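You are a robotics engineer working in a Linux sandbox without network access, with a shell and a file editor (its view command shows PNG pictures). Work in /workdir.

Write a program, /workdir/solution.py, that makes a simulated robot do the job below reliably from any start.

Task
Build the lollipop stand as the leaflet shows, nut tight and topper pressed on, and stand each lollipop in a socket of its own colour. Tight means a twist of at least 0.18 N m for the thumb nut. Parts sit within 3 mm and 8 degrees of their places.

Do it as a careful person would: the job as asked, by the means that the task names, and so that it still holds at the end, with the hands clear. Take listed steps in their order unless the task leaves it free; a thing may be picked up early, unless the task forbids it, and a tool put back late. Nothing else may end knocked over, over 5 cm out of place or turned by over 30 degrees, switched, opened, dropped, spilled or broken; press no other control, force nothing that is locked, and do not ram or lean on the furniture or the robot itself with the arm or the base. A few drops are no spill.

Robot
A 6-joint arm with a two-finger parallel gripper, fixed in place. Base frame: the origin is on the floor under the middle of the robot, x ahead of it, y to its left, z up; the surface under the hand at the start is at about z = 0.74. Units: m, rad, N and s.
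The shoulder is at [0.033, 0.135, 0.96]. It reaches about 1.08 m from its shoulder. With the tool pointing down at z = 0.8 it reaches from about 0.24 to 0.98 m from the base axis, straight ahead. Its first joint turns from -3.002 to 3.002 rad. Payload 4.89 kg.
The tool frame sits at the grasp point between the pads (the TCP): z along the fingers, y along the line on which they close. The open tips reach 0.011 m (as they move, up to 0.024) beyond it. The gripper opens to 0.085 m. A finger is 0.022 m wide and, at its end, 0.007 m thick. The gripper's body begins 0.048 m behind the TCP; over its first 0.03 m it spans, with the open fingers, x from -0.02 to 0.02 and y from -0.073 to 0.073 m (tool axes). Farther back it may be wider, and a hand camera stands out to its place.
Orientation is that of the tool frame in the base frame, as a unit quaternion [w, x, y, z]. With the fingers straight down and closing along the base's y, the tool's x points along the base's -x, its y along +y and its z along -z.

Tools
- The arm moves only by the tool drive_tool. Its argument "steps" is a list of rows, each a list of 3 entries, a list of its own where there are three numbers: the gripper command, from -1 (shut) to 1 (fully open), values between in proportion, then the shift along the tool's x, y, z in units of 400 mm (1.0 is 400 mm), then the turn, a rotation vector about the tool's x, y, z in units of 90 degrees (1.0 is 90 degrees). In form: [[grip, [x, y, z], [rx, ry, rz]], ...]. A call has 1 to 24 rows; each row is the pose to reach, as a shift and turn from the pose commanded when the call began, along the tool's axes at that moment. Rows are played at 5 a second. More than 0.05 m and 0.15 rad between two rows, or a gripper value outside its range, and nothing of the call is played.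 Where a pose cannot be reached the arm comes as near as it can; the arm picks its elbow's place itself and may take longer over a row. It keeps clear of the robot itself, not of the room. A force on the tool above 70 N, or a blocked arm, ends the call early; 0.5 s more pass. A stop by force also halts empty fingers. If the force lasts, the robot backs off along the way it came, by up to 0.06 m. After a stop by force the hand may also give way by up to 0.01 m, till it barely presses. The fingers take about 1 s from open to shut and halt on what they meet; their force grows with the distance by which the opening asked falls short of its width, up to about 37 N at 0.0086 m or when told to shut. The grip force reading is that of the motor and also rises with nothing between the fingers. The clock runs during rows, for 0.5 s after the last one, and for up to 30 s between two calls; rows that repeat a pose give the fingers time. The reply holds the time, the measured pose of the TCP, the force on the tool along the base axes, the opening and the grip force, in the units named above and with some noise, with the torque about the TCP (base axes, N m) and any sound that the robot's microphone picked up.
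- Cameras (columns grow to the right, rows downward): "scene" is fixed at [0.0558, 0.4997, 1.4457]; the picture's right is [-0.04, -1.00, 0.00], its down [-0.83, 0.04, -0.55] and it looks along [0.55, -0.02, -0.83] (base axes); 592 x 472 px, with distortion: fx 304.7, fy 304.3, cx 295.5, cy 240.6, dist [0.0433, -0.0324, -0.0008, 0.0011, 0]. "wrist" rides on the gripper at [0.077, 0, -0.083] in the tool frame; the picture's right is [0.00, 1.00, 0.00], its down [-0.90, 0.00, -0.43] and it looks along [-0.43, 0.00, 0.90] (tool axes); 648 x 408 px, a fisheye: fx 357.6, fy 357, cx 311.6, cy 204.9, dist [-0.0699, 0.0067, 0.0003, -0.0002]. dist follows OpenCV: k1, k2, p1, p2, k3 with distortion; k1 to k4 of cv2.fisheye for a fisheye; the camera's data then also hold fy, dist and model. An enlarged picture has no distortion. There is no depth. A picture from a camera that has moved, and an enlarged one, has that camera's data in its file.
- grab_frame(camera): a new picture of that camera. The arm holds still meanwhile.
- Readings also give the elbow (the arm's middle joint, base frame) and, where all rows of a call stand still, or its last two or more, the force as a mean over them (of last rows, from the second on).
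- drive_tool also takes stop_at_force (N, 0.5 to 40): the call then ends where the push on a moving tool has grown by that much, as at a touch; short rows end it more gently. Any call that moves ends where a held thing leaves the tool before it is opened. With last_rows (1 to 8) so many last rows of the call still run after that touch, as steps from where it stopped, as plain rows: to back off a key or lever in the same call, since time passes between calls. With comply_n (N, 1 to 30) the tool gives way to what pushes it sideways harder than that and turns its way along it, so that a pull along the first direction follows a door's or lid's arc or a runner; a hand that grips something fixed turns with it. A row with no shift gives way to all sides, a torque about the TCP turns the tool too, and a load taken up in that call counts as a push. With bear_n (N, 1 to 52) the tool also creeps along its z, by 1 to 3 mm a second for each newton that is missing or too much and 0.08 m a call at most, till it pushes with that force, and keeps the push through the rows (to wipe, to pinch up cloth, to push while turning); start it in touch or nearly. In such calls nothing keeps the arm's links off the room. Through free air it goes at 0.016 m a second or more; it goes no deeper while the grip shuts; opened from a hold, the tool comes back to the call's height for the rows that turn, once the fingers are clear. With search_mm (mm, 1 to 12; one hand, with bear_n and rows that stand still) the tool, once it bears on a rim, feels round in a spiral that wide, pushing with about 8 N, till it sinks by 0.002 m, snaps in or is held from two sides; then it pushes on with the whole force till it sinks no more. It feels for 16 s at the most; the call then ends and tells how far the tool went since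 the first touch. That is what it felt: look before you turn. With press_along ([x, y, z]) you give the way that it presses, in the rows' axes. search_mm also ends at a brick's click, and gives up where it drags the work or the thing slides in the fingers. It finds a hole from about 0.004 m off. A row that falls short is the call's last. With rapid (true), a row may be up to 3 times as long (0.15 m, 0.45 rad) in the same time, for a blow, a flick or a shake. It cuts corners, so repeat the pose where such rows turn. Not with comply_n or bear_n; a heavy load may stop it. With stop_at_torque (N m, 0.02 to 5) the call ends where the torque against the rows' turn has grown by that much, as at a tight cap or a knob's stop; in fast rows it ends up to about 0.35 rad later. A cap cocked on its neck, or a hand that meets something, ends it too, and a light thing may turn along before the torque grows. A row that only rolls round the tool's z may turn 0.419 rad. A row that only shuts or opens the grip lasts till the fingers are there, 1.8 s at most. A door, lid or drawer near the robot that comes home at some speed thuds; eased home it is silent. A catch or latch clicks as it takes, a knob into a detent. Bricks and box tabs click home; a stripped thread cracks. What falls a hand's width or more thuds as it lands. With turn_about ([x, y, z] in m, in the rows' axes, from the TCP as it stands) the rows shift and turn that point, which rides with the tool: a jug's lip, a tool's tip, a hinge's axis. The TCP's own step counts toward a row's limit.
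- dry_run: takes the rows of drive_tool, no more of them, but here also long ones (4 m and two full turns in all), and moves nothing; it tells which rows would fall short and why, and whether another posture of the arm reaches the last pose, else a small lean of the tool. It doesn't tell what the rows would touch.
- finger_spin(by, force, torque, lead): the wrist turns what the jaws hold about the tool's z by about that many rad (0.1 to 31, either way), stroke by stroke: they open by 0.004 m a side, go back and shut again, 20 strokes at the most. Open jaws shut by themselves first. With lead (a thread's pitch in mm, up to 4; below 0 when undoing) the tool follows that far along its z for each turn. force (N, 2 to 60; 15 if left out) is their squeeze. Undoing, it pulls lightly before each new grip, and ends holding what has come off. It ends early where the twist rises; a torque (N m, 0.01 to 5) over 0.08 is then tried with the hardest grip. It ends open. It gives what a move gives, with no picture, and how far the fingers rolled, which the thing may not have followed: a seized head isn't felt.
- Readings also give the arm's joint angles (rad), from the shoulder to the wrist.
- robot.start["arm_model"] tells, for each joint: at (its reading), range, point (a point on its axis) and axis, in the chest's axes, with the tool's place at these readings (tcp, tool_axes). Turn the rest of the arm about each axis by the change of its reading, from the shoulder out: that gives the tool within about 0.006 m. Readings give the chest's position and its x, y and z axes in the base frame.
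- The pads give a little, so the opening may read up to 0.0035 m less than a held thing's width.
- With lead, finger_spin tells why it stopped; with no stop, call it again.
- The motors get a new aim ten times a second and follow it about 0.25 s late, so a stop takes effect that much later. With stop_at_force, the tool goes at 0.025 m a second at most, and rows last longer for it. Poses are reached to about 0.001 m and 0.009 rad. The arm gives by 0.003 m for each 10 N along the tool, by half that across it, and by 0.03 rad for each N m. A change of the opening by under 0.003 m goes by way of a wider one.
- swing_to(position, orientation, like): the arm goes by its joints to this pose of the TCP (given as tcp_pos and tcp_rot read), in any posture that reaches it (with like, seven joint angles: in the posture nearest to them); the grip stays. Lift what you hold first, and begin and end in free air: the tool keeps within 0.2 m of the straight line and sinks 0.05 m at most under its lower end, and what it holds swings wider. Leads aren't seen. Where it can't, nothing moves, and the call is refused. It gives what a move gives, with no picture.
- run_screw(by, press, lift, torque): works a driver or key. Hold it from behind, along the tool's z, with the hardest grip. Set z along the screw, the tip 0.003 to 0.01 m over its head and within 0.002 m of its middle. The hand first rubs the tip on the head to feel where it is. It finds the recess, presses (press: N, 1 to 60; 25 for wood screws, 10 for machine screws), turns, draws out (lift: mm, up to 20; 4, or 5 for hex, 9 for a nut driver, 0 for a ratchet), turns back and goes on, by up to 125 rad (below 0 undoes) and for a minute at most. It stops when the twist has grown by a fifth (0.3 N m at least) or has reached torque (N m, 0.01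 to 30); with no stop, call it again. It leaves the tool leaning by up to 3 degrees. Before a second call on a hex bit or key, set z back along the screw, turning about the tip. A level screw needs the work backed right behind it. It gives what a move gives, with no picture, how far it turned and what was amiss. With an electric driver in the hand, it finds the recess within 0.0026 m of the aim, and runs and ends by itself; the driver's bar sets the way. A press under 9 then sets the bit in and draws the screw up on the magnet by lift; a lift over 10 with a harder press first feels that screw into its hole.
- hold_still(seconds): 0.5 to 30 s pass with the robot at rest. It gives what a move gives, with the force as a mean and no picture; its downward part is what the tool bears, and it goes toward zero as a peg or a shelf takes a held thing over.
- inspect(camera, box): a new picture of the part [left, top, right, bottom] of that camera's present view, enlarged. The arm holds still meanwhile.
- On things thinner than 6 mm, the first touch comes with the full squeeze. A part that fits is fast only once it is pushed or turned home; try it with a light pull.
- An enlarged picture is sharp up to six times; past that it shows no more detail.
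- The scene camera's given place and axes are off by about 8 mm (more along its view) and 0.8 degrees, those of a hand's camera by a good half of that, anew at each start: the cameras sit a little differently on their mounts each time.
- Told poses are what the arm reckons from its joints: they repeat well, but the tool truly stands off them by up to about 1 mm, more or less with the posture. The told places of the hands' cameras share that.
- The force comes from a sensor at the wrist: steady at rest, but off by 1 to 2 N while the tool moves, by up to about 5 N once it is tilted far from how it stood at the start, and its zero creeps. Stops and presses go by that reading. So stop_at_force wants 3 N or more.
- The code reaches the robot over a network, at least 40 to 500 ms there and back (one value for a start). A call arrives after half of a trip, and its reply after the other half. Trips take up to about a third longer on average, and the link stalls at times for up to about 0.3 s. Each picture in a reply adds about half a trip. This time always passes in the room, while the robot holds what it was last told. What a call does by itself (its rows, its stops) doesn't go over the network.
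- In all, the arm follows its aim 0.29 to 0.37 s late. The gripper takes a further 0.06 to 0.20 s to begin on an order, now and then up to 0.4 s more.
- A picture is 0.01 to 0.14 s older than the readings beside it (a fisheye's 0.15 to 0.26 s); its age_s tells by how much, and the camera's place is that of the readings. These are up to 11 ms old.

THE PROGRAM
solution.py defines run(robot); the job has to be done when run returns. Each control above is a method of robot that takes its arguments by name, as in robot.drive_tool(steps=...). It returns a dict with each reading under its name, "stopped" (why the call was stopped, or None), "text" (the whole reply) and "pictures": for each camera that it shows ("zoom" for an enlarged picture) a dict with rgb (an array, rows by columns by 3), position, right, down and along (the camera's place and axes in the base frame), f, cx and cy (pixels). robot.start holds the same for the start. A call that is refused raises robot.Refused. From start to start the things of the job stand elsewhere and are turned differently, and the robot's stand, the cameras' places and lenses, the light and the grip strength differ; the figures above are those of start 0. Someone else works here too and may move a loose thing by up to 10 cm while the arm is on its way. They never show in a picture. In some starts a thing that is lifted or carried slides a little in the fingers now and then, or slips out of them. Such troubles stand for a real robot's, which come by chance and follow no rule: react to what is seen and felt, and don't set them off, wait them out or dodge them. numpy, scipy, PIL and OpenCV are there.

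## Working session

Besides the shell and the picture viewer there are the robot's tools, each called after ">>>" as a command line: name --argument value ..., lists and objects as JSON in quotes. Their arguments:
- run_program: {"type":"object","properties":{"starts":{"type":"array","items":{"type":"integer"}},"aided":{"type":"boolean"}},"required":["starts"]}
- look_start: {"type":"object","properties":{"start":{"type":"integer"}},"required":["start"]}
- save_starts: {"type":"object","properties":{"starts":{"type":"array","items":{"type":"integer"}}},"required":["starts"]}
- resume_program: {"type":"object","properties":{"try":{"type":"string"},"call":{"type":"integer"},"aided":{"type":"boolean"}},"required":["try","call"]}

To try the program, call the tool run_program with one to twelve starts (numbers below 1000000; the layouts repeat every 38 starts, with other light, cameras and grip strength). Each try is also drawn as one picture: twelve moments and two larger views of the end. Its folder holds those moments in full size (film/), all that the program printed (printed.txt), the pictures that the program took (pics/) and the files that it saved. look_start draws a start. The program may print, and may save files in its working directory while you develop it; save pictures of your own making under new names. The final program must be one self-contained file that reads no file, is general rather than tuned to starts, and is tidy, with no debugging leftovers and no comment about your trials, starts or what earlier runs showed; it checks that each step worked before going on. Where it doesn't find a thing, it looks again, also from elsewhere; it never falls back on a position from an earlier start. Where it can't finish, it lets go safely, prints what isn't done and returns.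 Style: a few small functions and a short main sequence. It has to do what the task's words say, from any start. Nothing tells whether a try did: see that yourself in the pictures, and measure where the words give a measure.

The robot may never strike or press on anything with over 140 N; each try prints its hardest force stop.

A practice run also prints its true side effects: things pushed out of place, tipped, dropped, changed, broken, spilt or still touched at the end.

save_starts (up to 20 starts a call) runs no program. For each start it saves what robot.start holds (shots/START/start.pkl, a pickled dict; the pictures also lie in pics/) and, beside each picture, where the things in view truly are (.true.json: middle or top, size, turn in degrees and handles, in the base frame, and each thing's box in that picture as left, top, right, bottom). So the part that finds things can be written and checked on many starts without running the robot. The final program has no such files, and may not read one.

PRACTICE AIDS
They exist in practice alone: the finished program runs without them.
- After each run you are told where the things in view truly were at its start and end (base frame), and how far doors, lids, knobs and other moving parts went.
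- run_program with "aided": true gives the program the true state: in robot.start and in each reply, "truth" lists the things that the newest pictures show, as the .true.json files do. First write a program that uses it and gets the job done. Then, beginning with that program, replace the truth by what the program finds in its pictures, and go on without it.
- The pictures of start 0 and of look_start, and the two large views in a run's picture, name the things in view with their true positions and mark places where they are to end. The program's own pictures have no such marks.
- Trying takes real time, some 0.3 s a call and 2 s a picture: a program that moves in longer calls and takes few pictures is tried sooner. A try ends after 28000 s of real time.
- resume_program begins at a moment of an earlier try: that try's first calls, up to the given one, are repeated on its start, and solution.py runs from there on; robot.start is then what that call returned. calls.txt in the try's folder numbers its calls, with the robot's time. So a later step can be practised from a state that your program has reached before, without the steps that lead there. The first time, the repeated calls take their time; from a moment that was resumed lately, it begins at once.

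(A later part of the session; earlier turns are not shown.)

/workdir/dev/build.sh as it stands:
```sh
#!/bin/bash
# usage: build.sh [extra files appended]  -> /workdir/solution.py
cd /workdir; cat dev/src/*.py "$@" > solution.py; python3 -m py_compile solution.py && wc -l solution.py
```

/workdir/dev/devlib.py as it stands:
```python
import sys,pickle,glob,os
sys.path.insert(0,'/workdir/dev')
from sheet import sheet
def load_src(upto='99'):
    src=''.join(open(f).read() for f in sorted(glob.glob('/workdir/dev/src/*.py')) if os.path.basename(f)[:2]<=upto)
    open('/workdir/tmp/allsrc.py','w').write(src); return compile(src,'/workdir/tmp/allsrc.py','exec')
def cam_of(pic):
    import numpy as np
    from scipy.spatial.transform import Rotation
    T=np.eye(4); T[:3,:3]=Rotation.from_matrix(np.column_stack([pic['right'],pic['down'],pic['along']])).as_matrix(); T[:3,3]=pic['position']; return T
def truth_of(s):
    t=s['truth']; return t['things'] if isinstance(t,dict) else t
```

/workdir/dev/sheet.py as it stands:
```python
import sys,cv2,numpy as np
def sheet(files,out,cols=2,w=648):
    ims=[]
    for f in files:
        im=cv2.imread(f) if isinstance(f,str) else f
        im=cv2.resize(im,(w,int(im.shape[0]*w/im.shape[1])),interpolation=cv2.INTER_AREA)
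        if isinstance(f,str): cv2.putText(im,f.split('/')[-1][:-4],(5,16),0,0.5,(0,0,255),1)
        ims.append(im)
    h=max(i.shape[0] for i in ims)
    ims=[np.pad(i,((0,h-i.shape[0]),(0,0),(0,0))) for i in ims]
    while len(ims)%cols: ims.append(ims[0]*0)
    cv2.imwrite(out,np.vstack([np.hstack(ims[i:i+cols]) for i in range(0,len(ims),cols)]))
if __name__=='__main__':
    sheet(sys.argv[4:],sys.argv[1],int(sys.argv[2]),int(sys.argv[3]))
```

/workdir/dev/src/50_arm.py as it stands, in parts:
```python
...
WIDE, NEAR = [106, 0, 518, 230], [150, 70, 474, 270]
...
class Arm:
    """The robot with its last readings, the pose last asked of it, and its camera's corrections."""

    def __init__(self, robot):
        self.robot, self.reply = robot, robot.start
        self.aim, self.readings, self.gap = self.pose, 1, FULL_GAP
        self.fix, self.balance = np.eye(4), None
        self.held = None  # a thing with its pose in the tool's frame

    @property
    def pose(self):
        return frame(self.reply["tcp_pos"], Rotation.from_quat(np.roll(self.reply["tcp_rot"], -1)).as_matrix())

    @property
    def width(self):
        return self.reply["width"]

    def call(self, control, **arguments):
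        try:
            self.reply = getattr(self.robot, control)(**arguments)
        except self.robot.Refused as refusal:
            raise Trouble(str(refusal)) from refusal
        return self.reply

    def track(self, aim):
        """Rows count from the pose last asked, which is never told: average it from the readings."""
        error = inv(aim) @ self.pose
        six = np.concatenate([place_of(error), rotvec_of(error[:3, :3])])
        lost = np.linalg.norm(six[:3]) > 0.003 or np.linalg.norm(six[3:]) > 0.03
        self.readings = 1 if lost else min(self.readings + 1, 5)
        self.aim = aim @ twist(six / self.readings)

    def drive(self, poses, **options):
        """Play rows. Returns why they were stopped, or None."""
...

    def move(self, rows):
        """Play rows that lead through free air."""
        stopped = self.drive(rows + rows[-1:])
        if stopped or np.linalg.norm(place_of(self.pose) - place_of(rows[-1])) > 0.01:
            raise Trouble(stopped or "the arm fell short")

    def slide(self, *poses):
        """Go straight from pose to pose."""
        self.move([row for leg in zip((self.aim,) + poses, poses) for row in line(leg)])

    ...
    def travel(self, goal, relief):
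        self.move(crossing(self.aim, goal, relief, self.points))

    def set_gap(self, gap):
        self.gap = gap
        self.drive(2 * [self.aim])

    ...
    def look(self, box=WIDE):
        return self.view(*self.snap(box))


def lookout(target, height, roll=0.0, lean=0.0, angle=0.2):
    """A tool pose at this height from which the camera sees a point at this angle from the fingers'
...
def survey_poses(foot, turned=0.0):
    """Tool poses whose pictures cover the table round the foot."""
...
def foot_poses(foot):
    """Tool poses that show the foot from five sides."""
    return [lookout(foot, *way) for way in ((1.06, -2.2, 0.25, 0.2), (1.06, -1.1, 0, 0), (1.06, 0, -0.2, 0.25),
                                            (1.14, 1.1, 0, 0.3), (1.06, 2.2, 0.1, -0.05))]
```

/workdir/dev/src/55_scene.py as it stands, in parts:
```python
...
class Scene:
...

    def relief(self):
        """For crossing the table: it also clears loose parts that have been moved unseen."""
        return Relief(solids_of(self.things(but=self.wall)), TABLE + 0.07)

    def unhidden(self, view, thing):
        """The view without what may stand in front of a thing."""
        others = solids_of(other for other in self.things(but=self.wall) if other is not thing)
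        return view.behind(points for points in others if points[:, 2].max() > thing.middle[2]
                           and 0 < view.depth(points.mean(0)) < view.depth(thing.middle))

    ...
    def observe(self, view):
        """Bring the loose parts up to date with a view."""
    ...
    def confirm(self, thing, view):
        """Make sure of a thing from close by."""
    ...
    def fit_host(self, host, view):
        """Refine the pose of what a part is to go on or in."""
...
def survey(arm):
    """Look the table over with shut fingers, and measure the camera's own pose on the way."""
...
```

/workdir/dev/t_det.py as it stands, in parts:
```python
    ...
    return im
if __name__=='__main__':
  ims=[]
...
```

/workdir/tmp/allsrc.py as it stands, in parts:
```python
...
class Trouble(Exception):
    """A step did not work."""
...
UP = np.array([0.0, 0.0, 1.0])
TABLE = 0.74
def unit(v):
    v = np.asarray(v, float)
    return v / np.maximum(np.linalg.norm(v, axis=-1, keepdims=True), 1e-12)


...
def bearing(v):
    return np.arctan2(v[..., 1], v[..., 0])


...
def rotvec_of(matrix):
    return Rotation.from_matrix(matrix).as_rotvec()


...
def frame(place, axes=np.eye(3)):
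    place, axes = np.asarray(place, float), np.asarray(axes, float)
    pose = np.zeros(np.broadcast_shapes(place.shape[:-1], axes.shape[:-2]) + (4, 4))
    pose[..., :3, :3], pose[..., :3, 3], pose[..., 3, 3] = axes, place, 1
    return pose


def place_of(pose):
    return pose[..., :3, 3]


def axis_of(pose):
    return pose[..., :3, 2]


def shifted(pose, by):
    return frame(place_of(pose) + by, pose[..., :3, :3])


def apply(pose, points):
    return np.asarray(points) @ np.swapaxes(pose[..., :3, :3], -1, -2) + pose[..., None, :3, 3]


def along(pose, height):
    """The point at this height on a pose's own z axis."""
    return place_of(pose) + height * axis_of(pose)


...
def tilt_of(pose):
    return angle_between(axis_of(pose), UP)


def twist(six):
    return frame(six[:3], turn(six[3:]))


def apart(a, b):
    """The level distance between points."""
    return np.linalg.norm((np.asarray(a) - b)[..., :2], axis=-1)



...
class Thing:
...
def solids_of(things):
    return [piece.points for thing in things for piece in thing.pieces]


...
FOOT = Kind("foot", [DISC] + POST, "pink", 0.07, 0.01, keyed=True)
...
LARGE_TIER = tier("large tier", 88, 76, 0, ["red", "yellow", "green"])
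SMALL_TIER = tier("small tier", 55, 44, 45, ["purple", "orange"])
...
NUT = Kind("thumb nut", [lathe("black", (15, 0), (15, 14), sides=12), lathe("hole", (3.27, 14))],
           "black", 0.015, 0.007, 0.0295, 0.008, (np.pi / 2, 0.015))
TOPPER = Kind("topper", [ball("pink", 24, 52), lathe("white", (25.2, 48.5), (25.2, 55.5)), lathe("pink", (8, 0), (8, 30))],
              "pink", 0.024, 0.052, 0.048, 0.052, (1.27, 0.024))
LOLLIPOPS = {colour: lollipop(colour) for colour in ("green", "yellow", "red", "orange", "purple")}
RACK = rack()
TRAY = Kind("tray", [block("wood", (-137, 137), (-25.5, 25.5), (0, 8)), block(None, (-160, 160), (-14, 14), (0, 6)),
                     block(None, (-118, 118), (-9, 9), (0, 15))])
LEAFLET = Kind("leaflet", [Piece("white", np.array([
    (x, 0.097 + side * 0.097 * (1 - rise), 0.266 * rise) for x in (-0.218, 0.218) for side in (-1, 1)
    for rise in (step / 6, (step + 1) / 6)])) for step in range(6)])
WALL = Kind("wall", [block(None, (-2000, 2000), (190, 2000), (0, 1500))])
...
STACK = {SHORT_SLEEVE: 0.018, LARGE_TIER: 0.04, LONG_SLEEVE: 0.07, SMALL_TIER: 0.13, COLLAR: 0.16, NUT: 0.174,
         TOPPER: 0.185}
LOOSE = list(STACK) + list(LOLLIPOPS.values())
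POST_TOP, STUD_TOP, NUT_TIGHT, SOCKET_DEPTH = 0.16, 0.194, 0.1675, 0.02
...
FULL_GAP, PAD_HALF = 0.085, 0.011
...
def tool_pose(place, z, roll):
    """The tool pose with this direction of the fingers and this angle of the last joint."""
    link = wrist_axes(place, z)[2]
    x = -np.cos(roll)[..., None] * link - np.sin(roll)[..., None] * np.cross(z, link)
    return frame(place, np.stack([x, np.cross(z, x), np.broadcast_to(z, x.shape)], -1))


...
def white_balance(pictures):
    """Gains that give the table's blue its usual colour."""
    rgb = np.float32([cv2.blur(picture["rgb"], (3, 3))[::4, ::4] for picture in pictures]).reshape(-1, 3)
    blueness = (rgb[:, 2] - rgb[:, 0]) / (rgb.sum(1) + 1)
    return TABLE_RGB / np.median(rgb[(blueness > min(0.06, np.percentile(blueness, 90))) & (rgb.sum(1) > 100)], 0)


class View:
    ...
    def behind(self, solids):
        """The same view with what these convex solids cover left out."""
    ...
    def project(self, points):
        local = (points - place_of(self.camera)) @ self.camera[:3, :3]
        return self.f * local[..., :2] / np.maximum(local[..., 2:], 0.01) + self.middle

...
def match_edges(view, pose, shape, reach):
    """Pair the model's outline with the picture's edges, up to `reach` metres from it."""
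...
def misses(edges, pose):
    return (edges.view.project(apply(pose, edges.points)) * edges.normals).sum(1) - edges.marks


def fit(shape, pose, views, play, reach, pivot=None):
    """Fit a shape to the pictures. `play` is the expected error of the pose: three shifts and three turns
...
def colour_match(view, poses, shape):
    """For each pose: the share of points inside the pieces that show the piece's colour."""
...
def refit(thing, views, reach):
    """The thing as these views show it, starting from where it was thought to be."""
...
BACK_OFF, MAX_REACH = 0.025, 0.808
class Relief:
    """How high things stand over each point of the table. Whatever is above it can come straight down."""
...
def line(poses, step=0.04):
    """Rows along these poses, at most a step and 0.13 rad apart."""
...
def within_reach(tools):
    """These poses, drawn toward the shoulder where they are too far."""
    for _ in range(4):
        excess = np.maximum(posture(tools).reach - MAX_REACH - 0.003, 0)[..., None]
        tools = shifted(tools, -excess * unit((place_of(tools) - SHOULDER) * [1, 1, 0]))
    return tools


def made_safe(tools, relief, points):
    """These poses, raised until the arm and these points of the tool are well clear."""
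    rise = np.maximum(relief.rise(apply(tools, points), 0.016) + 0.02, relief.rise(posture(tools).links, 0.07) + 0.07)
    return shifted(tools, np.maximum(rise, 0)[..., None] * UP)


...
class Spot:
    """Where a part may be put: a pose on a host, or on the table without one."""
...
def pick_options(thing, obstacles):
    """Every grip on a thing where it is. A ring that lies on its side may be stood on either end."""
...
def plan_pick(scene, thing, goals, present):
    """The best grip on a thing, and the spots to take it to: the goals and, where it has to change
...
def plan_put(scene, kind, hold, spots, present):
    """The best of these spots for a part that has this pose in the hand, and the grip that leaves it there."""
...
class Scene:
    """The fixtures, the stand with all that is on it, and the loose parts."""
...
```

>>> run_program --starts '[0,5,20]'

```text
start 0: the program crashed; ended at 8 s after 3 calls; force stops 0; side effects: none; picture: runs/011_start0/film.png
truly, at the start (base frame, m): stand foot middle [0.552, 0.481, 0.837], turned -45.0 degrees; large tier middle [0.368, 0.63, 0.755], turned -41.0 degrees; small tier middle [0.584, 0.728, 0.755], turned -150.0 degrees; short sleeve middle [0.547, 0.86, 0.751], turned -29.0 degrees; long sleeve middle [0.41, 0.459, 0.77], turned -109.0 degrees; collar middle [0.242, 0.865, 0.744], turned -55.0 degrees; lollipop middle [0.788, 0.197, 0.752], turned 20.0 degrees; lollipop middle [0.67, 0.635, 0.748], turned 159.0 degrees; lollipop middle [0.72, 0.489, 0.748], turned -179.0 degrees; lollipop middle [0.895, 0.355, 0.748], turned 33.0 degrees; lollipop middle [0.436, 0.389, 0.748], turned -56.0 degrees; lollipop middle [0.696, 0.405, 0.752], turned -119.0 degrees; lollipop middle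 [0.658, 0.439, 0.748], turned 131.0 degrees; lollipop middle [0.633, 0.557, 0.748], turned 173.0 degrees; lollipop middle [0.78, 0.351, 0.752], turned 174.0 degrees; lollipop middle [0.502, 0.332, 0.748], turned 4.0 degrees
truly, at the end (base frame, m): stand foot middle [0.552, 0.481, 0.837], turned -45.0 degrees; large tier middle [0.368, 0.63, 0.755], turned -41.0 degrees; small tier middle [0.584, 0.728, 0.755], turned -150.0 degrees; short sleeve middle [0.547, 0.86, 0.751], turned -29.0 degrees; long sleeve middle [0.41, 0.459, 0.77], turned -109.0 degrees; collar middle [0.242, 0.865, 0.744], turned -55.0 degrees; lollipop middle [0.788, 0.197, 0.752], turned 20.0 degrees; lollipop middle [0.67, 0.635, 0.748], turned 159.0 degrees; lollipop middle [0.72, 0.489, 0.748], turned -179.0 degrees; lollipop middle [0.895, 0.355, 0.748], turned 33.0 degrees; lollipop middle [0.436, 0.389, 0.748], turned -56.0 degrees; lollipop middle [0.696, 0.405, 0.752], turned -119.0 degrees; lollipop middle [0.658, 0.439, 0.748], turned 131.0 degrees; lollipop middle [0.633, 0.557, 0.748], turned 173.0 degrees; lollipop middle [0.78, 0.351, 0.752], turned 174.0 degrees; lollipop middle [0.502, 0.332, 0.748], turned 4.0 degrees
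Traceback (most recent call last):
  File "solution.py", line 1140, in run
    scene = survey(arm)
  File "solution.py", line 1120, in survey
    shots.append(arm.snap())
                 ~~~~~~~~^^
  File "solution.py", line 1136, in keep
    s = snap(*a); shots.append(s + (arm.reply.get("truth"),)); return s
  File "solution.py", line 953, in snap
    return self.call("inspect", camera="wrist", box=box)["pictures"]["zoom"], self.pose, self.width
                                                                              ^^^^^^^^^
  File "solution.py", line 895, in pose
    return frame(self.reply["tcp_pos"], Rotation.from_quat(np.roll(self.reply["tcp_rot"], -1)).as_matrix())
                 ~~~~~~~~~~^^^^^^^^^^^
KeyError: 'tcp_pos'

start 5: the program crashed; ended at 7 s after 3 calls; force stops 0; side effects: none; picture: runs/011_start5/film.png
truly, at the start (base frame, m): stand foot middle [0.573, 0.377, 0.837], turned 50.0 degrees; large tier middle [0.336, 0.527, 0.755], turned -45.0 degrees; small tier middle [0.26, 0.884, 0.755], turned -102.0 degrees; short sleeve middle [0.172, 0.797, 0.751], turned -48.0 degrees; long sleeve middle [0.432, 0.607, 0.77], turned 28.0 degrees; collar middle [0.286, 0.402, 0.744], turned -63.0 degrees; lollipop middle [0.76, 0.235, 0.752], turned 89.0 degrees; lollipop middle [0.657, 0.119, 0.752], turned -57.0 degrees; lollipop middle [0.408, 0.171, 0.748], turned 124.0 degrees; lollipop middle [0.86, 0.21, 0.748], turned 138.0 degrees; lollipop middle [0.728, 0.064, 0.752], turned -35.0 degrees; lollipop middle [0.693, 0.298, 0.753], turned -19.0 degrees; lollipop middle [0.512, 0.524, 0.748], turned 56.0 degrees; lollipop middle [0.343, 0.322, 0.748], turned 94.0 degrees; lollipop middle [0.921, 0.134, 0.748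], turned 111.0 degrees; lollipop middle [0.837, 0.285, 0.748], turned 62.0 degrees
truly, at the end (base frame, m): stand foot middle [0.573, 0.377, 0.837], turned 50.0 degrees; large tier middle [0.336, 0.527, 0.755], turned -45.0 degrees; small tier middle [0.26, 0.884, 0.755], turned -102.0 degrees; short sleeve middle [0.172, 0.797, 0.751], turned -48.0 degrees; long sleeve middle [0.432, 0.607, 0.77], turned 28.0 degrees; collar middle [0.286, 0.402, 0.744], turned -63.0 degrees; lollipop middle [0.76, 0.235, 0.752], turned 89.0 degrees; lollipop middle [0.657, 0.119, 0.752], turned -57.0 degrees; lollipop middle [0.408, 0.171, 0.748], turned 124.0 degrees; lollipop middle [0.86, 0.21, 0.748], turned 138.0 degrees; lollipop middle [0.728, 0.064, 0.752], turned -35.0 degrees; lollipop middle [0.693, 0.298, 0.753], turned -19.0 degrees; lollipop middle [0.512, 0.524, 0.748], turned 56.0 degrees; lollipop middle [0.343, 0.322, 0.748], turned 94.0 degrees; lollipop middle [0.921, 0.134, 0.748], turned 111.0 degrees; lollipop middle [0.837, 0.285, 0.748], turned 62.0 degrees
Traceback (most recent call last):
  File "solution.py", line 1140, in run
    scene = survey(arm)
  File "solution.py", line 1120, in survey
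    shots.append(arm.snap())
                 ~~~~~~~~^^
  File "solution.py", line 1136, in keep
    s = snap(*a); shots.append(s + (arm.reply.get("truth"),)); return s
  File "solution.py", line 953, in snap
    return self.call("inspect", camera="wrist", box=box)["pictures"]["zoom"], self.pose, self.width
                                                                              ^^^^^^^^^
  File "solution.py", line 895, in pose
    return frame(self.reply["tcp_pos"], Rotation.from_quat(np.roll(self.reply["tcp_rot"], -1)).as_matrix())
                 ~~~~~~~~~~^^^^^^^^^^^
KeyError: 'tcp_pos'

start 20: the program crashed; ended at 7 s after 3 calls; force stops 0; side effects: none; picture: runs/011_start20/film.png
truly, at the start (base frame, m): stand foot middle [0.551, 0.481, 0.837], turned -45.0 degrees; large tier middle [0.329, 0.593, 0.755], turned 145.0 degrees; small tier middle [0.557, 0.721, 0.755], turned 129.0 degrees; short sleeve middle [0.115, 0.585, 0.751], turned -128.0 degrees; long sleeve middle [0.19, 0.882, 0.77], turned -10.0 degrees; collar middle [0.255, 0.92, 0.744], turned 154.0 degrees; lollipop middle [0.668, 0.418, 0.752], turned -81.0 degrees; lollipop middle [0.646, 0.163, 0.748], turned 31.0 degrees; lollipop middle [0.698, 0.491, 0.748], turned -168.0 degrees; lollipop middle [0.441, 0.395, 0.748], turned -65.0 degrees; lollipop middle [0.618, 0.569, 0.748], turned -138.0 degrees; lollipop middle [0.888, 0.334, 0.748], turned 69.0 degrees; lollipop middle [0.76, 0.438, 0.752], turned 108.0 degrees; lollipop middle [0.563, 0.276, 0.748], turned -29.0 degrees; lollipop middle [0.673, 0.665, 0.748], turned 5.0 degrees; lollipop middle [0.716, 0.345, 0.756], turned 32.0 degrees
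truly, at the end (base frame, m): stand foot middle [0.551, 0.481, 0.837], turned -45.0 degrees; large tier middle [0.329, 0.593, 0.755], turned 145.0 degrees; small tier middle [0.557, 0.721, 0.755], turned 129.0 degrees; short sleeve middle [0.115, 0.585, 0.751], turned -128.0 degrees; long sleeve middle [0.19, 0.882, 0.77], turned -10.0 degrees; collar middle [0.255, 0.92, 0.744], turned 154.0 degrees; lollipop middle [0.668, 0.418, 0.752], turned -81.0 degrees; lollipop middle [0.646, 0.163, 0.748], turned 31.0 degrees; lollipop middle [0.698, 0.491, 0.748], turned -168.0 degrees; lollipop middle [0.441, 0.395, 0.748], turned -65.0 degrees; lollipop middle [0.618, 0.569, 0.748], turned -138.0 degrees; lollipop middle [0.888, 0.334, 0.748], turned 69.0 degrees; lollipop middle [0.76, 0.438, 0.752], turned 108.0 degrees; lollipop middle [0.563, 0.276, 0.748], turned -29.0 degrees; lollipop middle [0.673, 0.665, 0.748], turned 5.0 degrees; lollipop middle [0.716, 0.345, 0.756], turned 32.0 degrees
Traceback (most recent call last):
  File "solution.py", line 1140, in run
    scene = survey(arm)
  File "solution.py", line 1120, in survey
    shots.append(arm.snap())
                 ~~~~~~~~^^
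  File "solution.py", line 1136, in keep
    s = snap(*a); shots.append(s + (arm.reply.get("truth"),)); return s
  File "solution.py", line 953, in snap
    return self.call("inspect", camera="wrist", box=box)["pictures"]["zoom"], self.pose, self.width
                                                                              ^^^^^^^^^
  File "solution.py", line 895, in pose
    return frame(self.reply["tcp_pos"], Rotation.from_quat(np.roll(self.reply["tcp_rot"], -1)).as_matrix())
                 ~~~~~~~~~~^^^^^^^^^^^
KeyError: 'tcp_pos'
```

```bash
cd /workdir; wc -l dev/src/*; python3 - <<'E'
p='dev/src/50_arm.py'; s=open(p).read()
a=s.index('    def __init__(self, robot):'); b=s.index('    def track(')
s=s[:a]+'''    def __init__(self, robot):
        self.robot = robot
        self.read(robot.start)
        self.aim, self.readings, self.gap = self.pose, 1, FULL_GAP
        self.fix, self.balance = np.eye(4), None
        self.held = None  # a thing with its pose in the tool's frame

    def read(self, reply):
        if "tcp_pos" in reply:
            self.pose = frame(reply["tcp_pos"], Rotation.from_quat(np.roll(reply["tcp_rot"], -1)).as_matrix())
            self.width = reply["width"]
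        return reply

    def call(self, control, **arguments):
        try:
            return self.read(getattr(self.robot, control)(**arguments))
        except self.robot.Refused as refusal:
            raise Trouble(str(refusal)) from refusal

'''+s[b:]
open(p,'w').write(s)
E
cat > dev/src/60_job.py <<'E'


# ---------------------------------------------------------------- picking up and putting down

def backed_off(tool, rise=0.0):
    return shifted(tool, rise * UP - BACK_OFF * axis_of(tool))


def close_to(a, b):
    return np.linalg.norm(place_of(a) - place_of(b)) < 0.02 and np.linalg.norm(rotvec_of(a[:3, :3].T @ b[:3, :3])) < 0.3


def measure_hold(arm, view):
    """See how the held part sits between the fingers; it may have slid or turned."""
    kind, pose = arm.held.kind, arm.pose @ arm.held.pose
    x = unit(np.cross(arm.pose[:3, 1], axis_of(pose)))
    pivot = frame(along(pose, kind.grip), np.column_stack([x, np.cross(axis_of(pose), x), axis_of(pose)]))
    ball = kind.grip == kind.middle
    snug = (0.002, 0.0007, 0.002, 0.06 if ball else 0.01, 0.1 if ball else 0.02, 0.05 if kind.keyed else 1e-6)
    loose = (0.006, 0.001, 0.006, 0.2 if ball else 0.02, 0.2, 0.1 if kind.keyed else 1e-6)
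    best, score = fit(kind.shape, pose, [view], snug, 0.006, pivot)
    for angle in (0, 0.2, -0.2, 0.45, -0.45, 0.8, -0.8):
        if score < 0.8:
            turned = pivot @ twist(np.array([0, 0, 0, 0, angle, 0]))
            other = fit(kind.shape, turned @ inv(pivot) @ pose, [view], loose, 0.012, turned)
            best, score = other if other[1] > score + 0.1 else (best, score)
    if score < 0.45:
        raise Trouble(f"the {kind.name} is not seen in the hand")
    arm.held = Thing(kind, inv(arm.pose) @ best, score)
    return view.behind(solids_of([Thing(kind, best)]))


def pick(arm, scene, thing, goals):
    """Take a thing up, after a close look at it. Returns the spots that it may go to."""
    for looks in range(5):
        grip, spots = plan_pick(scene, thing, goals, arm.pose)
        if grip.cost == np.inf:
            raise Trouble(f"there is no way to grip the {thing.kind.name}")
        arm.gap, above = grip.gap, backed_off(grip.tool, 0.045)
        if looks and close_to(above, arm.pose):
            break
        arm.travel(above, scene.relief())
        scene.confirm(thing, arm.look())
    arm.slide(above)
    nearly = shifted(grip.tool, -0.008 * axis_of(grip.tool))
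    if arm.drive(line([above, backed_off(grip.tool), nearly], 0.005) + line([nearly, grip.tool], 0.002), stop_at_force=5):
        if np.linalg.norm(place_of(arm.pose) - place_of(grip.tool)) > 0.004:
            raise Trouble(f"something is in the way of the fingers at the {thing.kind.name}")
        arm.slide(shifted(arm.pose, 0.001 * UP))
    arm.set_gap(0)
    scene.loose.remove(thing)
    if not -0.005 < arm.width - thing.kind.width < 0.003:
        arm.set_gap(grip.gap)
        raise Trouble(f"the fingers did not close on the {thing.kind.name}")
    arm.held = Thing(thing.kind, inv(arm.pose) @ thing.pose)
    arm.slide(within_reach(shifted(arm.aim, 0.07 * UP)))
    measure_hold(arm, arm.look(NEAR if thing.kind.count > 1 else WIDE))
    return spots


def standoff(arm, scene, spot, tool):
    """A pose near a spot from which the camera sees both the held part and where it is to go."""
    if spot.host is not scene.foot:
        return shifted(tool, (spot.depth + 0.014) * UP)
    aside = unit(-tool[:3, 0] * [1, 1, 0]) * (arm.held.kind.radius + 0.02)
    return within_reach(made_safe(shifted(tool, (spot.depth + 0.02) * UP + aside), scene.relief(), arm.points))


def lower(arm, spot, tool):
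    """Feel the way down to a tool pose, slowly where the part may meet an edge. Returns how far short it stopped."""
    edges = np.array([spot.depth, spot.depth + POST_TOP - STUD_TOP, 0])
    heights = [spot.depth + 0.005]
    while heights[-1] > -0.001:
        heights.append(max(heights[-1] - (0.0015 if abs(edges - heights[-1]).min() < 0.008 else 0.005), -0.001))
    rows = [shifted(tool, height * UP) for height in heights]
    arm.slide(shifted(tool, (arm.aim[2, 3] - tool[2, 3]) * UP), rows[0])
    arm.drive(rows, stop_at_force=4 if arm.held.kind.count > 1 else 8)
    arm.check_hold()
    return arm.pose[2, 3] - tool[2, 3]


def put(arm, scene, spots):
    """Carry the held part to the best of these spots and leave it there. Returns that spot and the part."""
    kind, seen = arm.held.kind, None
    for _ in range(8):
        grip, spot = plan_put(scene, kind, arm.held.pose, spots, arm.pose)
        if grip.cost == np.inf:
            raise Trouble(f"there is no way to put the {kind.name} down")
        near = standoff(arm, scene, spot, grip.tool)
        if spot is seen and close_to(near, arm.pose):
            if lower(arm, spot, grip.tool) < (0.006 if kind.count > 1 else 0.004):
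                return spot, release(arm, spot, grip)
            arm.slide(shifted(arm.aim, (near[2, 3] - arm.aim[2, 3]) * UP))
        if close_to(near, arm.pose):
            arm.slide(near)
        else:
            arm.travel(near, scene.relief())
        view, seen = measure_hold(arm, arm.look(NEAR if kind.count > 1 else WIDE)), spot
        if spot.host:
            scene.fit_host(spot.host, view)
    raise Trouble(f"the {kind.name} does not go into its place")


def release(arm, spot, grip):
    """Let go of the held part, back away, and see that it stands on its spot."""
    kind = arm.held.kind
    if kind is TOPPER and spot.host:
        press(arm)
    arm.held = None
    arm.set_gap(grip.gap)
    arm.slide(backed_off(arm.aim), backed_off(arm.aim, 0.04))
    return Thing(kind, spot.pose)


def press(arm):
    """Press the topper home."""
    arm.drive(line([arm.aim, shifted(arm.aim, -0.012 * UP)], 0.001), stop_at_force=18)


def move_part(arm, scene, thing, goals):
    """Pick a thing up and put it on a goal or a halt. Returns whether it was a goal."""
    spot, thing = put(arm, scene, pick(arm, scene, thing, goals))
    view = scene.unhidden(arm.look(), thing)
    seen = refit(thing, [view], 0.005)
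    there = seen.score > 0.5 and np.linalg.norm(seen.middle - thing.middle) < 0.008
    if not there and (spot not in goals or colour_match(view, thing.pose, thing.kind.shape) < 0.2):
        raise Trouble(f"the {thing.kind.name} did not stay where it was put")
    (scene.stand if spot in goals else scene.loose).append(seen if there else thing)
    return spot in goals


def recover(arm, scene):
    """After trouble: get the hand empty and up in the free air."""
    arm.slide(within_reach(shifted(backed_off(arm.aim) if not arm.held else arm.aim, 0.05 * UP)))
    if arm.held:
        kind = arm.held.kind
        halts = [spot for spot in scene.halts(kind, Relief(solids_of(scene.things()))) if not spot.host]
        grip, spot = plan_put(scene, kind, arm.held.pose, halts, arm.pose)
        tool = grip.tool if grip.cost < np.inf else lookout(place_of(halts[0].pose), TABLE + 0.02, angle=0.55)
        arm.travel(shifted(tool, 0.09 * UP), scene.relief())
        arm.drive(line([arm.aim, tool], 0.002), stop_at_force=4)
        arm.held = None
        arm.set_gap(kind.width + 0.02)
        arm.slide(shifted(arm.aim, 0.1 * UP))


# ---------------------------------------------------------------- the job

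def seek(arm, scene, kind):
    """The loose parts of a kind. If none is known, look for one: near the hand, then all over the table."""
    foot = place_of(scene.foot.pose)
    poses = [lookout(place_of(arm.pose) * [1, 1, 0] + TABLE * UP, 1.05)]
    poses += survey_poses(foot, 0.1) + foot_poses(foot) + survey_poses(foot, -0.3) + survey_poses(foot, 0.4)
    for pose in poses:
        if not scene.loose_parts(kind):
            arm.gap = 0
            arm.travel(made_safe(pose, scene.relief(), arm.points), scene.relief())
            scene.observe(arm.look())
    if not scene.loose_parts(kind):
        raise Trouble(f"the {kind.name} is not in sight")
    return scene.loose_parts(kind)


def next_move(arm, scene, kind, goals):
    """The thing to move next and its goals: a part of this kind, or else a neighbour that blocks it."""
    things = seek(arm, scene, kind)
    cost, thing = min(((plan_pick(scene, thing, goals, arm.pose)[0].cost, thing) for thing in things),
                      key=lambda entry: entry[0])
    if cost < np.inf:
        return thing, goals
    for other in sorted(scene.loose, key=lambda other: apart(other.middle, thing.middle))[1:]:
        if apart(other.middle, thing.middle) < 0.15 and plan_pick(scene, other, [], arm.pose)[0].cost < np.inf:
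            return other, []
    return thing, goals


def bring(arm, scene, kind, goals):
    """Take a part of this kind to one of the goals, through halts and troubles as they come."""
    failure = Trouble(f"the {kind.name} did not get to its place")
    for _ in range(10):
        try:
            if move_part(arm, scene, *next_move(arm, scene, kind, goals)):
                return
        except Trouble as trouble:
            failure = trouble
            recover(arm, scene)
    raise failure


def clear_foot(arm, scene):
    """Move away what could not be gripped any more under the rim of the large tier."""
    tier = solids_of([Thing(LARGE_TIER, shifted(scene.foot.pose, STACK[LARGE_TIER] * UP)),
                      Thing(SMALL_TIER, shifted(scene.foot.pose, STACK[SMALL_TIER] * UP))])
    for _ in range(8):
        trapped = [thing for thing in scene.loose if apart(thing.middle, scene.foot.middle) < 0.14
                   and pick_options(thing, tier).cost.min() > 2]
        for thing in trapped[:1]:
            try:
                move_part(arm, scene, thing, [])
            except Trouble:
                recover(arm, scene)


def tighten(arm, scene):
    """Spin the nut down until the wrist feels the twist that makes it tight."""
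    nut = scene.stand[-1]
    tool = tool_pose(nut.middle + 0.0165 * UP, -UP, np.float64(0))
    arm.gap = NUT.width + 0.016
    arm.travel(shifted(tool, 0.04 * UP), scene.relief())
    arm.drive(line([arm.aim, tool], 0.003), stop_at_force=5)
    for _ in range(6):
        stopped = arm.call("finger_spin", by=31, force=15, torque=0.25, lead=1.0)["stopped"]
        arm.track(arm.pose)
        if stopped and "torque" in stopped:
            break
    else:
        raise Trouble("the thumb nut does not get tight")
    arm.slide(shifted(arm.aim, 0.06 * UP))
    nut.pose = shifted(scene.foot.pose, NUT_TIGHT * UP)


def build_stand(arm, scene):
    for kind, height in STACK.items():
        if kind is LARGE_TIER:
            clear_foot(arm, scene)
        bring(arm, scene, kind, [Spot(frame(height * UP), scene.foot, STUD_TOP - height)])
        if kind is NUT:
            tighten(arm, scene)


def free_sockets(scene, colour):
    spots = [Spot(frame(mouth - SOCKET_DEPTH * UP), tier, SOCKET_DEPTH)
             for tier in scene.stand for own, mouth in tier.kind.sockets if own == colour]
    return [spot for spot in spots if not any(apart(place_of(spot.pose), thing.middle) < 0.015 for thing in scene.stand)]


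def stand_lollipops(arm, scene):
    for colour, kind in LOLLIPOPS.items():
        while free_sockets(scene, colour):
            bring(arm, scene, kind, free_sockets(scene, colour))


def run(robot):
    arm = Arm(robot)
    try:
        scene = survey(arm)
        build_stand(arm, scene)
        stand_lollipops(arm, scene)
        arm.travel(made_safe(lookout(place_of(scene.foot.pose), 1.12), scene.relief(), arm.points), scene.relief())
        arm.look()
    except Trouble as trouble:
        print("Not done:", trouble)
E
python3 - <<'E'
p='/workdir/dev/src/55_scene.py'; s=open(p).read()
s=s.replace('''    def relief(self):''','''    def loose_parts(self, kind):
        return [thing for thing in self.loose if thing.kind is kind]

    def relief(self):''')
open(p,'w').write(s)
p='/workdir/dev/src/50_arm.py'; s=open(p).read()
s=s.replace('''        stopped = self.drive(rows + rows[-1:])
''','''        stopped = self.drive(rows + rows[-1:])
        self.check_hold()
''')
s=s.replace('''    def move(self, rows):''','''    def check_hold(self):
        if self.held and self.width < self.held.kind.width / 2:
            name, self.held = self.held.kind.name, None
            raise Trouble(f"the {name} slipped out of the fingers")

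    def move(self, rows):''')
open(p,'w').write(s)
E
cat > dev/x_debug.py <<'E'


# ================================================================ development only
import pickle as _pickle, time as _time, os as _os, traceback as _tb
_log = open("log.txt", "w", buffering=1)
_state = dict(n=0, calls=0, clock=0, arm=None, scene=None, im=None, view=None)
np.set_printoptions(precision=1, suppress=True, linewidth=200)


def _say(*a):
    print(f"[{_state['calls']:4d} {_state['clock']:6.1f}]", *a, file=_log)


def _wrap(owner, name):
    def deco(new):
        old = owner[name] if isinstance(owner, dict) else getattr(owner, name)
        def both(*a, **k):
            return new(old, *a, **k)
        if isinstance(owner, dict):
            owner[name] = both
        else:
            setattr(owner, name, both)
    return deco


def _mm(v):
    return np.asarray(v) * 1000


def _lean(hold):
    a = -axis_of(hold)
    return np.degrees([np.arctan2(a[0], a[2]), np.arcsin(a[1])])


@_wrap(Arm, "call")
def _(old, self, control, **k):
    _state["arm"] = self
    _state["calls"] += 1
    r = old(self, control, **k)
    _state["clock"] = r.get("clock", _state["clock"])
    _state["truth"] = r.get("truth")
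    heard = [l for l in r.get("text", "").split("\n") if "heard" in l]
    if r.get("stopped") or heard or control == "finger_spin":
        _say("   ", control, "STOP" if r.get("stopped") else "", r.get("stopped"), heard, "F", r.get("contact_force"), "z", r.get("tcp_pos"), "w", r.get("width"))
    return r


@_wrap(Arm, "snap")
def _(old, self, *a):
    shot = old(self, *a)
    _state["n"] += 1
    _os.makedirs("shots", exist_ok=True)
    scene = _state["scene"]
    pack = lambda things: [(t.kind.name, t.pose.copy()) for t in things]
    pic = dict(shot[0], rgb=cv2.imencode(".png", shot[0]["rgb"])[1])
    _pickle.dump(dict(pic=pic, tool=shot[1], width=shot[2], fix=self.fix, balance=self.balance, truth=_state["truth"],
                      held=pack([self.held] if self.held else []), calls=_state["calls"],
                      scene=scene and dict(fixtures=pack(scene.things()[:4]), stand=pack(scene.stand), loose=pack(scene.loose), bare=scene.bare)),
                 open(f"shots/{_state['n']:03d}.pkl", "wb"))
    return shot


@_wrap(Scene, "__init__")
def _(old, self, *a):
    old(self, *a)
    _state["scene"] = self
    _say("scene: foot", _mm(place_of(self.foot.pose)), "yaw", np.degrees(bearing(self.foot.pose[:3, 0])).round(1), round(self.foot.score, 2),
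         "fixtures", [round(t.score, 2) for t in self.things()[:3]], "loose", len(self.loose),
         [(t.kind.name, round(t.score, 2)) for t in self.loose if t.score < 0.75], "fix", _mm(place_of(_state["arm"].fix)), np.degrees(rotvec_of(_state["arm"].fix[:3, :3])))


@_wrap(Scene, "confirm")
def _(old, self, thing, view):
    before, known = thing.pose, list(self.loose)
    seen = refit(thing, [self.unhidden(view, thing)], 0.008)
    _say(f"  #{_state['n']} confirm", thing.kind.name, f"s {seen.score:.2f} moved", _mm(seen.middle - thing.middle), f"tilt {np.degrees(tilt_of(seen.pose)):.0f}")
    old(self, thing, view)


@_wrap(Scene, "observe")
def _(old, self, view):
    known = list(self.loose)
    old(self, view)
    gone, new = [t for t in known if t not in self.loose], [t for t in self.loose if t not in known]
    if gone or new:
        _say(f"  #{_state['n']} observe: gone", [(t.kind.name, _mm(t.middle).round()) for t in gone], "new", [(t.kind.name, _mm(t.middle).round(), round(t.score, 2)) for t in new])


@_wrap(Scene, "fit_host")
def _(old, self, host, view):
    before, _state["fits"] = host.pose, []
    try:
        old(self, host, view)
    finally:
        _say(f"       host {host.kind.name}", _mm(place_of(host.pose) - place_of(before)), "turn", np.degrees(rotvec_of(host.pose[:3, :3] @ before[:3, :3].T)), "s", _state["fits"])


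@_wrap(globals(), "fit")
def _(old, *a):
    r = old(*a)
    _state.setdefault("fits", []).append(round(float(r[1]), 2))
    return r


@_wrap(globals(), "measure_hold")
def _(old, arm, view):
    before, _state["fits"] = arm.held, []
    try:
        return old(arm, view)
    finally:
        h, k = arm.held, arm.held.kind
        _say(f"  #{_state['n']} hold s", _state["fits"], "grip", _mm(along(h.pose, k.grip)), "lean", _lean(h.pose), "tip moved", _mm(place_of(h.pose) - place_of(before.pose)), f"w {arm.width * 1000:.1f}")


@_wrap(globals(), "pick")
def _(old, arm, scene, thing, goals):
    t = _time.process_time()
    grip, spots = plan_pick(scene, thing, goals, arm.pose)
    _say("PICK", thing.kind.name, _mm(thing.middle).round(), f"cost {grip.cost:.1f} gap {grip.gap * 1000:.0f} lean", _lean(inv(grip.tool) @ thing.pose).round(), "goals", len(goals), "halts", len(spots) - len(goals), f"{_time.process_time() - t:.1f}s")
    return old(arm, scene, thing, goals)


@_wrap(globals(), "lower")
def _(old, arm, spot, tool, *a):
    r = old(arm, spot, tool, *a)
    _say("   lower on", spot.host.kind.name if spot.host else "table", f"short {r * 1000:.1f} raised {((tool @ arm.held.pose)[2, 3] - spot.pose[2, 3]) * 1000:.1f}", "side", _mm(place_of(arm.pose) - place_of(tool))[:2])
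    return r


@_wrap(globals(), "move_part")
def _(old, arm, scene, thing, goals):
    r = old(arm, scene, thing, goals)
    t = (scene.stand if r else scene.loose)[-1]
    _say(f"  #{_state['n']} left", t.kind.name, "at goal" if r else "at halt", f"s {t.score:.2f} from foot", _mm(place_of(t.pose) - place_of(scene.foot.pose)), f"tilt {np.degrees(tilt_of(t.pose)):.1f}")
    return r


def _trouble(self, *a):
    Exception.__init__(self, *a)
    _say("!! TROUBLE", *a)


Trouble.__init__ = _trouble


@_wrap(globals(), "run")
def _(old, robot):
    t = _time.time()
    try:
        old(robot)
    except Exception:
        _say(_tb.format_exc())
        print("CRASH")
    _say(f"END real {_time.time() - t:.0f}s cpu {_time.process_time():.0f}s pictures {_state['n']}")
E
dev/build.sh dev/x_debug.py
```

```text
  109 dev/src/00_head.py
  173 dev/src/10_models.py
  192 dev/src/20_vision.py
  196 dev/src/30_detect.py
  205 dev/src/40_plan.py
  112 dev/src/50_arm.py
  142 dev/src/55_scene.py
 1129 total
1542 solution.py
```

>>> run_program --starts '[0]'

```text
start 0: the program ran to its end; ended at 545 s after 243 calls; force stops 0; side effects: none; picture: runs/012_start0/film.png
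truly, at the start (base frame, m): stand foot middle [0.552, 0.481, 0.837], turned -45.0 degrees; large tier middle [0.368, 0.63, 0.755], turned -41.0 degrees; small tier middle [0.584, 0.728, 0.755], turned -150.0 degrees; short sleeve middle [0.547, 0.86, 0.751], turned -29.0 degrees; long sleeve middle [0.41, 0.459, 0.77], turned -109.0 degrees; collar middle [0.242, 0.865, 0.744], turned -55.0 degrees; lollipop middle [0.788, 0.197, 0.752], turned 20.0 degrees; lollipop middle [0.67, 0.635, 0.748], turned 159.0 degrees; lollipop middle [0.72, 0.489, 0.748], turned -179.0 degrees; lollipop middle [0.895, 0.355, 0.748], turned 33.0 degrees; lollipop middle [0.436, 0.389, 0.748], turned -56.0 degrees; lollipop middle [0.696, 0.405, 0.752], turned -119.0 degrees; lollipop middle [0.658, 0.439, 0.748], turned 131.0 degrees; lollipop middle [0.633, 0.557, 0.748], turned 173.0 degrees; lollipop middle [0.78, 0.351, 0.752], turned 174.0 degrees; lollipop middle [0.502, 0.332, 0.748], turned 4.0 degrees
truly, at the end (base frame, m): stand foot middle [0.552, 0.481, 0.837], turned -45.0 degrees; large tier middle [0.603, 0.115, 0.755], turned -50.0 degrees; small tier middle [0.584, 0.728, 0.755], turned -150.0 degrees; short sleeve middle [0.551, 0.48, 0.769], turned -44.0 degrees; long sleeve middle [0.41, 0.459, 0.77], turned -109.0 degrees; collar middle [0.242, 0.865, 0.744], turned -55.0 degrees; lollipop middle [0.788, 0.197, 0.752], turned 20.0 degrees; lollipop middle [0.67, 0.635, 0.748], turned 159.0 degrees; lollipop middle [0.72, 0.489, 0.748], turned -179.0 degrees; lollipop middle [0.895, 0.355, 0.748], turned 33.0 degrees; lollipop middle [0.436, 0.389, 0.748], turned -56.0 degrees; lollipop middle [0.696, 0.405, 0.752], turned -119.0 degrees; lollipop middle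 [0.658, 0.439, 0.748], turned 131.0 degrees; lollipop middle [0.633, 0.557, 0.748], turned 173.0 degrees; lollipop middle [0.78, 0.351, 0.752], turned 174.0 degrees; lollipop middle [0.502, 0.332, 0.748], turned 4.0 degrees
Not done: the stand is not where it was
```

```bash
cd /workdir
cut -c1-260 runs/012_start0/log.txt | head -42; tail -1 runs/012_start0/log.txt
cat > dev/dbg.py <<'E'
from devlib import *
exec(load_src('60'))
np.set_printoptions(precision=1,suppress=True,linewidth=200)
KINDS={k.name:k for k in LOOSE+[FOOT,RACK,TRAY,LEAFLET,WALL]}
def un(l): return [Thing(KINDS[n],p) for n,p in l]
class FakeArm(Arm):
    def __init__(s,d):
        s.pose=s.aim=d['tool']; s.width=d['width']; s.fix=d['fix']; s.balance=d['balance']; s.held=(un(d['held']) or [None])[0]
def load(run,n,later=None):
    d=pickle.load(open(glob.glob(f'/workdir/runs/{run}*/shots/{n:03d}.pkl')[0],'rb'))
    d['pic']['rgb']=cv2.imdecode(d['pic']['rgb'],1)
    e=d if later is None else pickle.load(open(glob.glob(f'/workdir/runs/{run}*/shots/{later:03d}.pkl')[0],'rb'))
    if later: d.update(fix=e['fix'],balance=e['balance'])
    arm=FakeArm(d); sc=None
    if e['scene']:
        sc=Scene.__new__(Scene); sc.rack,sc.tray,sc.leaflet,sc.wall=un(e['scene']['fixtures']); sc.stand=un(e['scene']['stand']); sc.foot=sc.stand[0]; sc.loose=un(e['scene']['loose']); sc.bare=e['scene']['bare']; sc.doubts=[]
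    if arm.balance is None: arm.balance=white_balance([d['pic']])
    return arm,sc,arm.view(d['pic'],d['tool'],d['width'])
def draw(v,things,reach=0.002,im=None):
    if im is None:
        im=np.clip(v.rgb*(110/v.level),0,255).astype('u1')[:,:,::-1].copy()
        cv2.drawContours(im,cv2.findContours(v.blind,cv2.RETR_LIST,cv2.CHAIN_APPROX_NONE)[0],-1,(255,255,0),1)
    for t in things:
        if t.kind is WALL: continue
        e=match_edges(v,t.pose,t.kind.shape,reach); p=v.project(apply(t.pose,e.points)); m=abs(misses(e,t.pose))
        for q,c,x in zip(p,e.clear,m): cv2.circle(im,tuple((q*8).round().astype(int)),8,(0,255,0) if c and x<1.2 else (0,255,255) if c else (0,0,255),-1,cv2.LINE_AA,3)
    return im
def show(run,ns,cols=3,w=648,later=None):
    ims=[]
    for n in ns:
        arm,sc,v=load(run,n,later); th=(sc.things() if sc else [])+([Thing(arm.held.kind,arm.pose@arm.held.pose)] if arm.held else [])
        im=draw(v,th); cv2.putText(im,str(n),(5,25),0,.8,(0,0,255),2); ims.append(im)
    sheet(ims,'/workdir/tmp/a.png',cols,w)
if __name__=='__main__':
    ns=list(map(int,sys.argv[2:])); show(sys.argv[1],ns,3,648 if len(ns)<=3 else 540)
E
```

```text
[  25   46.1] scene: foot [551.7 480.1 739.5] yaw 135.7 0.32 fixtures [np.float64(0.83), np.float64(0.62), np.float64(0.76)] loose 17 [('thumb nut', np.float64(0.65)), ('collar', np.float64(0.73))] fix [1.6 0.7 1.9] [-0.1  0.1  0.3]
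[  25   46.1] !! TROUBLE the short sleeve did not get to its place
[  25   46.1] PICK short sleeve [547. 859. 750.] cost 4.3 gap 45 lean [40.  0.] goals 1 halts 0 0.0s
[  28   67.2]   #13 confirm short sleeve s 0.99 moved [0.4 0.6 0.9] tilt 1
[  33   76.2]   #14 hold s [0.73, 0.92] grip [ 2.1  0.3 16.5] lean [41.9  0.4] tip moved [ 0.2 -0.3 -0.2] w 26.4
[  35   80.0]   #15 hold s [0.74, 0.92] grip [ 2.   0.3 17.2] lean [41.8  0.4] tip moved [-0.2 -0.   0.6] w 26.4
[  35   80.0]        host foot [0.6 0.9 0.1] turn [-0.  -0.1 -1.4] s [0.55, 0.55]
[  39   94.8]    lower on foot short 0.4 raised 0.0 side [-0.3 -0. ]
[  42   98.4]   #16 left short sleeve at goal s 0.81 from foot [-0.7 -0.3 18.2] tilt 0.1
[  42   98.4] !! TROUBLE the large tier did not get to its place
[  42   98.4] PICK large tier [368. 629. 745.] cost 2.9 gap 50 lean [40.  0.] goals 1 halts 0 0.1s
[  44  103.1]   #17 confirm large tier s 0.95 moved [0.  1.2 0. ] tilt 0
[  49  112.4]   #18 hold s [0.79, 0.87, 0.29, 0.54, 0.16, 0.19, 0.16, 0.16] grip [ 0.8 -0.1 14.1] lean [40.1 -0.3] tip moved [0.4 0.  0.6] w 31.5
[  51  116.2]   #19 hold s [0.81] grip [ 1.   0.4 13.8] lean [40.  -0.3] tip moved [ 0.2  0.6 -0.2] w 31.5
[  51  116.2] !! TROUBLE the stand is not where it was
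[  51  116.2]        host foot [0. 0. 0.] turn [0. 0. 0.] s [0.2]
[  83  182.1]   #31 observe: gone [] new [('large tier', array([284., 393., 745.]), np.float64(0.94))]
[  83  182.1] PICK large tier [284. 393. 745.] cost 3.5 gap 50 lean [40.  0.] goals 1 halts 0 0.1s
[  85  187.2]   #32 confirm large tier s 0.94 moved [ 0.1  0.9 -0. ] tilt 0
[  90  196.6]   #33 hold s [0.74, 0.91] grip [ 0.2  0.1 13. ] lean [40.3  0.1] tip moved [-0.1 -0.2 -0.4] w 31.9
[  92  200.8]   #34 hold s [0.72, 0.88] grip [ 0.7  0.5 13.6] lean [40.3  0. ] tip moved [0.5 0.4 0.5] w 31.9
[  92  200.8] !! TROUBLE the stand is not where it was
[  92  200.8]        host foot [0. 0. 0.] turn [0. 0. 0.] s [0.16]
[ 101  223.6]   #35 observe: gone [] new [('large tier', array([603., 115., 745.]), np.float64(0.97))]
[ 101  223.6] PICK large tier [603. 115. 745.] cost 2.9 gap 50 lean [40. -0.] goals 1 halts 0 0.1s
[ 103  227.8]   #36 confirm large tier s 0.90 moved [ 0.1  0.4 -0.3] tilt 0
[ 108  237.1]   #37 hold s [0.73, 0.83] grip [ 0.2  0.3 13.2] lean [40.2 -0. ] tip moved [-0.1  0.3 -0.1] w 31.9
[ 110  240.9]   #38 hold s [0.71, 0.86] grip [ 0.3 -0.2 13.3] lean [40.1 -0. ] tip moved [ 0.1 -0.5  0.1] w 31.9
[ 110  240.9] !! TROUBLE the stand is not where it was
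[ 110  240.9]        host foot [0. 0. 0.] turn [0. 0. 0.] s [0.24]
[ 119  264.0]   #39 observe: gone [] new [('large tier', array([603., 115., 745.]), np.float64(0.98))]
[ 119  264.0] PICK large tier [603. 115. 745.] cost 2.9 gap 50 lean [40.  0.] goals 1 halts 0 0.1s
[ 121  268.0]   #40 confirm large tier s 0.90 moved [ 0.4  0.2 -0. ] tilt 0
[ 126  277.3]   #41 hold s [0.76, 0.86, 0.19, 0.48, 0.32, 0.13, 0.09, 0.17] grip [ 1.   0.1 13.1] lean [40.  -0.1] tip moved [0.4 0.3 0.1] w 31.9
[ 128  281.3]   #42 hold s [0.75, 0.91] grip [ 0.8  0.1 13.4] lean [39.9 -0.1] tip moved [-0.2  0.   0.3] w 31.9
[ 128  281.3] !! TROUBLE the stand is not where it was
[ 128  281.3]        host foot [0. 0. 0.] turn [0. 0. 0.] s [0.24]
[ 133  298.7]     drive_tool STOP stopped in row 6: the force on the tool changed by as much as was asked; the commanded pose now lies on the row's line, as far along as the tool got [] F [2.1, 0.3, 1.8] z [0.5961, 0.1177, 0.7721] w 0.0319
[ 137  304.8]   #43 observe: gone [] new [('large tier', array([603., 114., 745.]), np.float64(0.98))]
[ 137  304.8] PICK large tier [603. 114. 745.] cost 2.9 gap 50 lean [40. -0.] goals 1 halts 0 0.1s
[ 139  309.0]   #44 confirm large tier s 0.90 moved [ 0.2  0.6 -0.5] tilt 0
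[ 144  318.3]   #45 hold s [0.75, 0.84, 0.2, 0.46, 0.36, 0.21, 0.09, 0.17] grip [ 0.2  0.  13.2] lean [39.8 -0. ] tip moved [-0.4  0.4  0.3] w 31.9
[ 243  544.8] END real 486s cpu 30s pictures 66
```

```bash
cd /workdir/dev; python3 dbg.py 012 13 14 15 16 18 19
```

```text
(no output)
```

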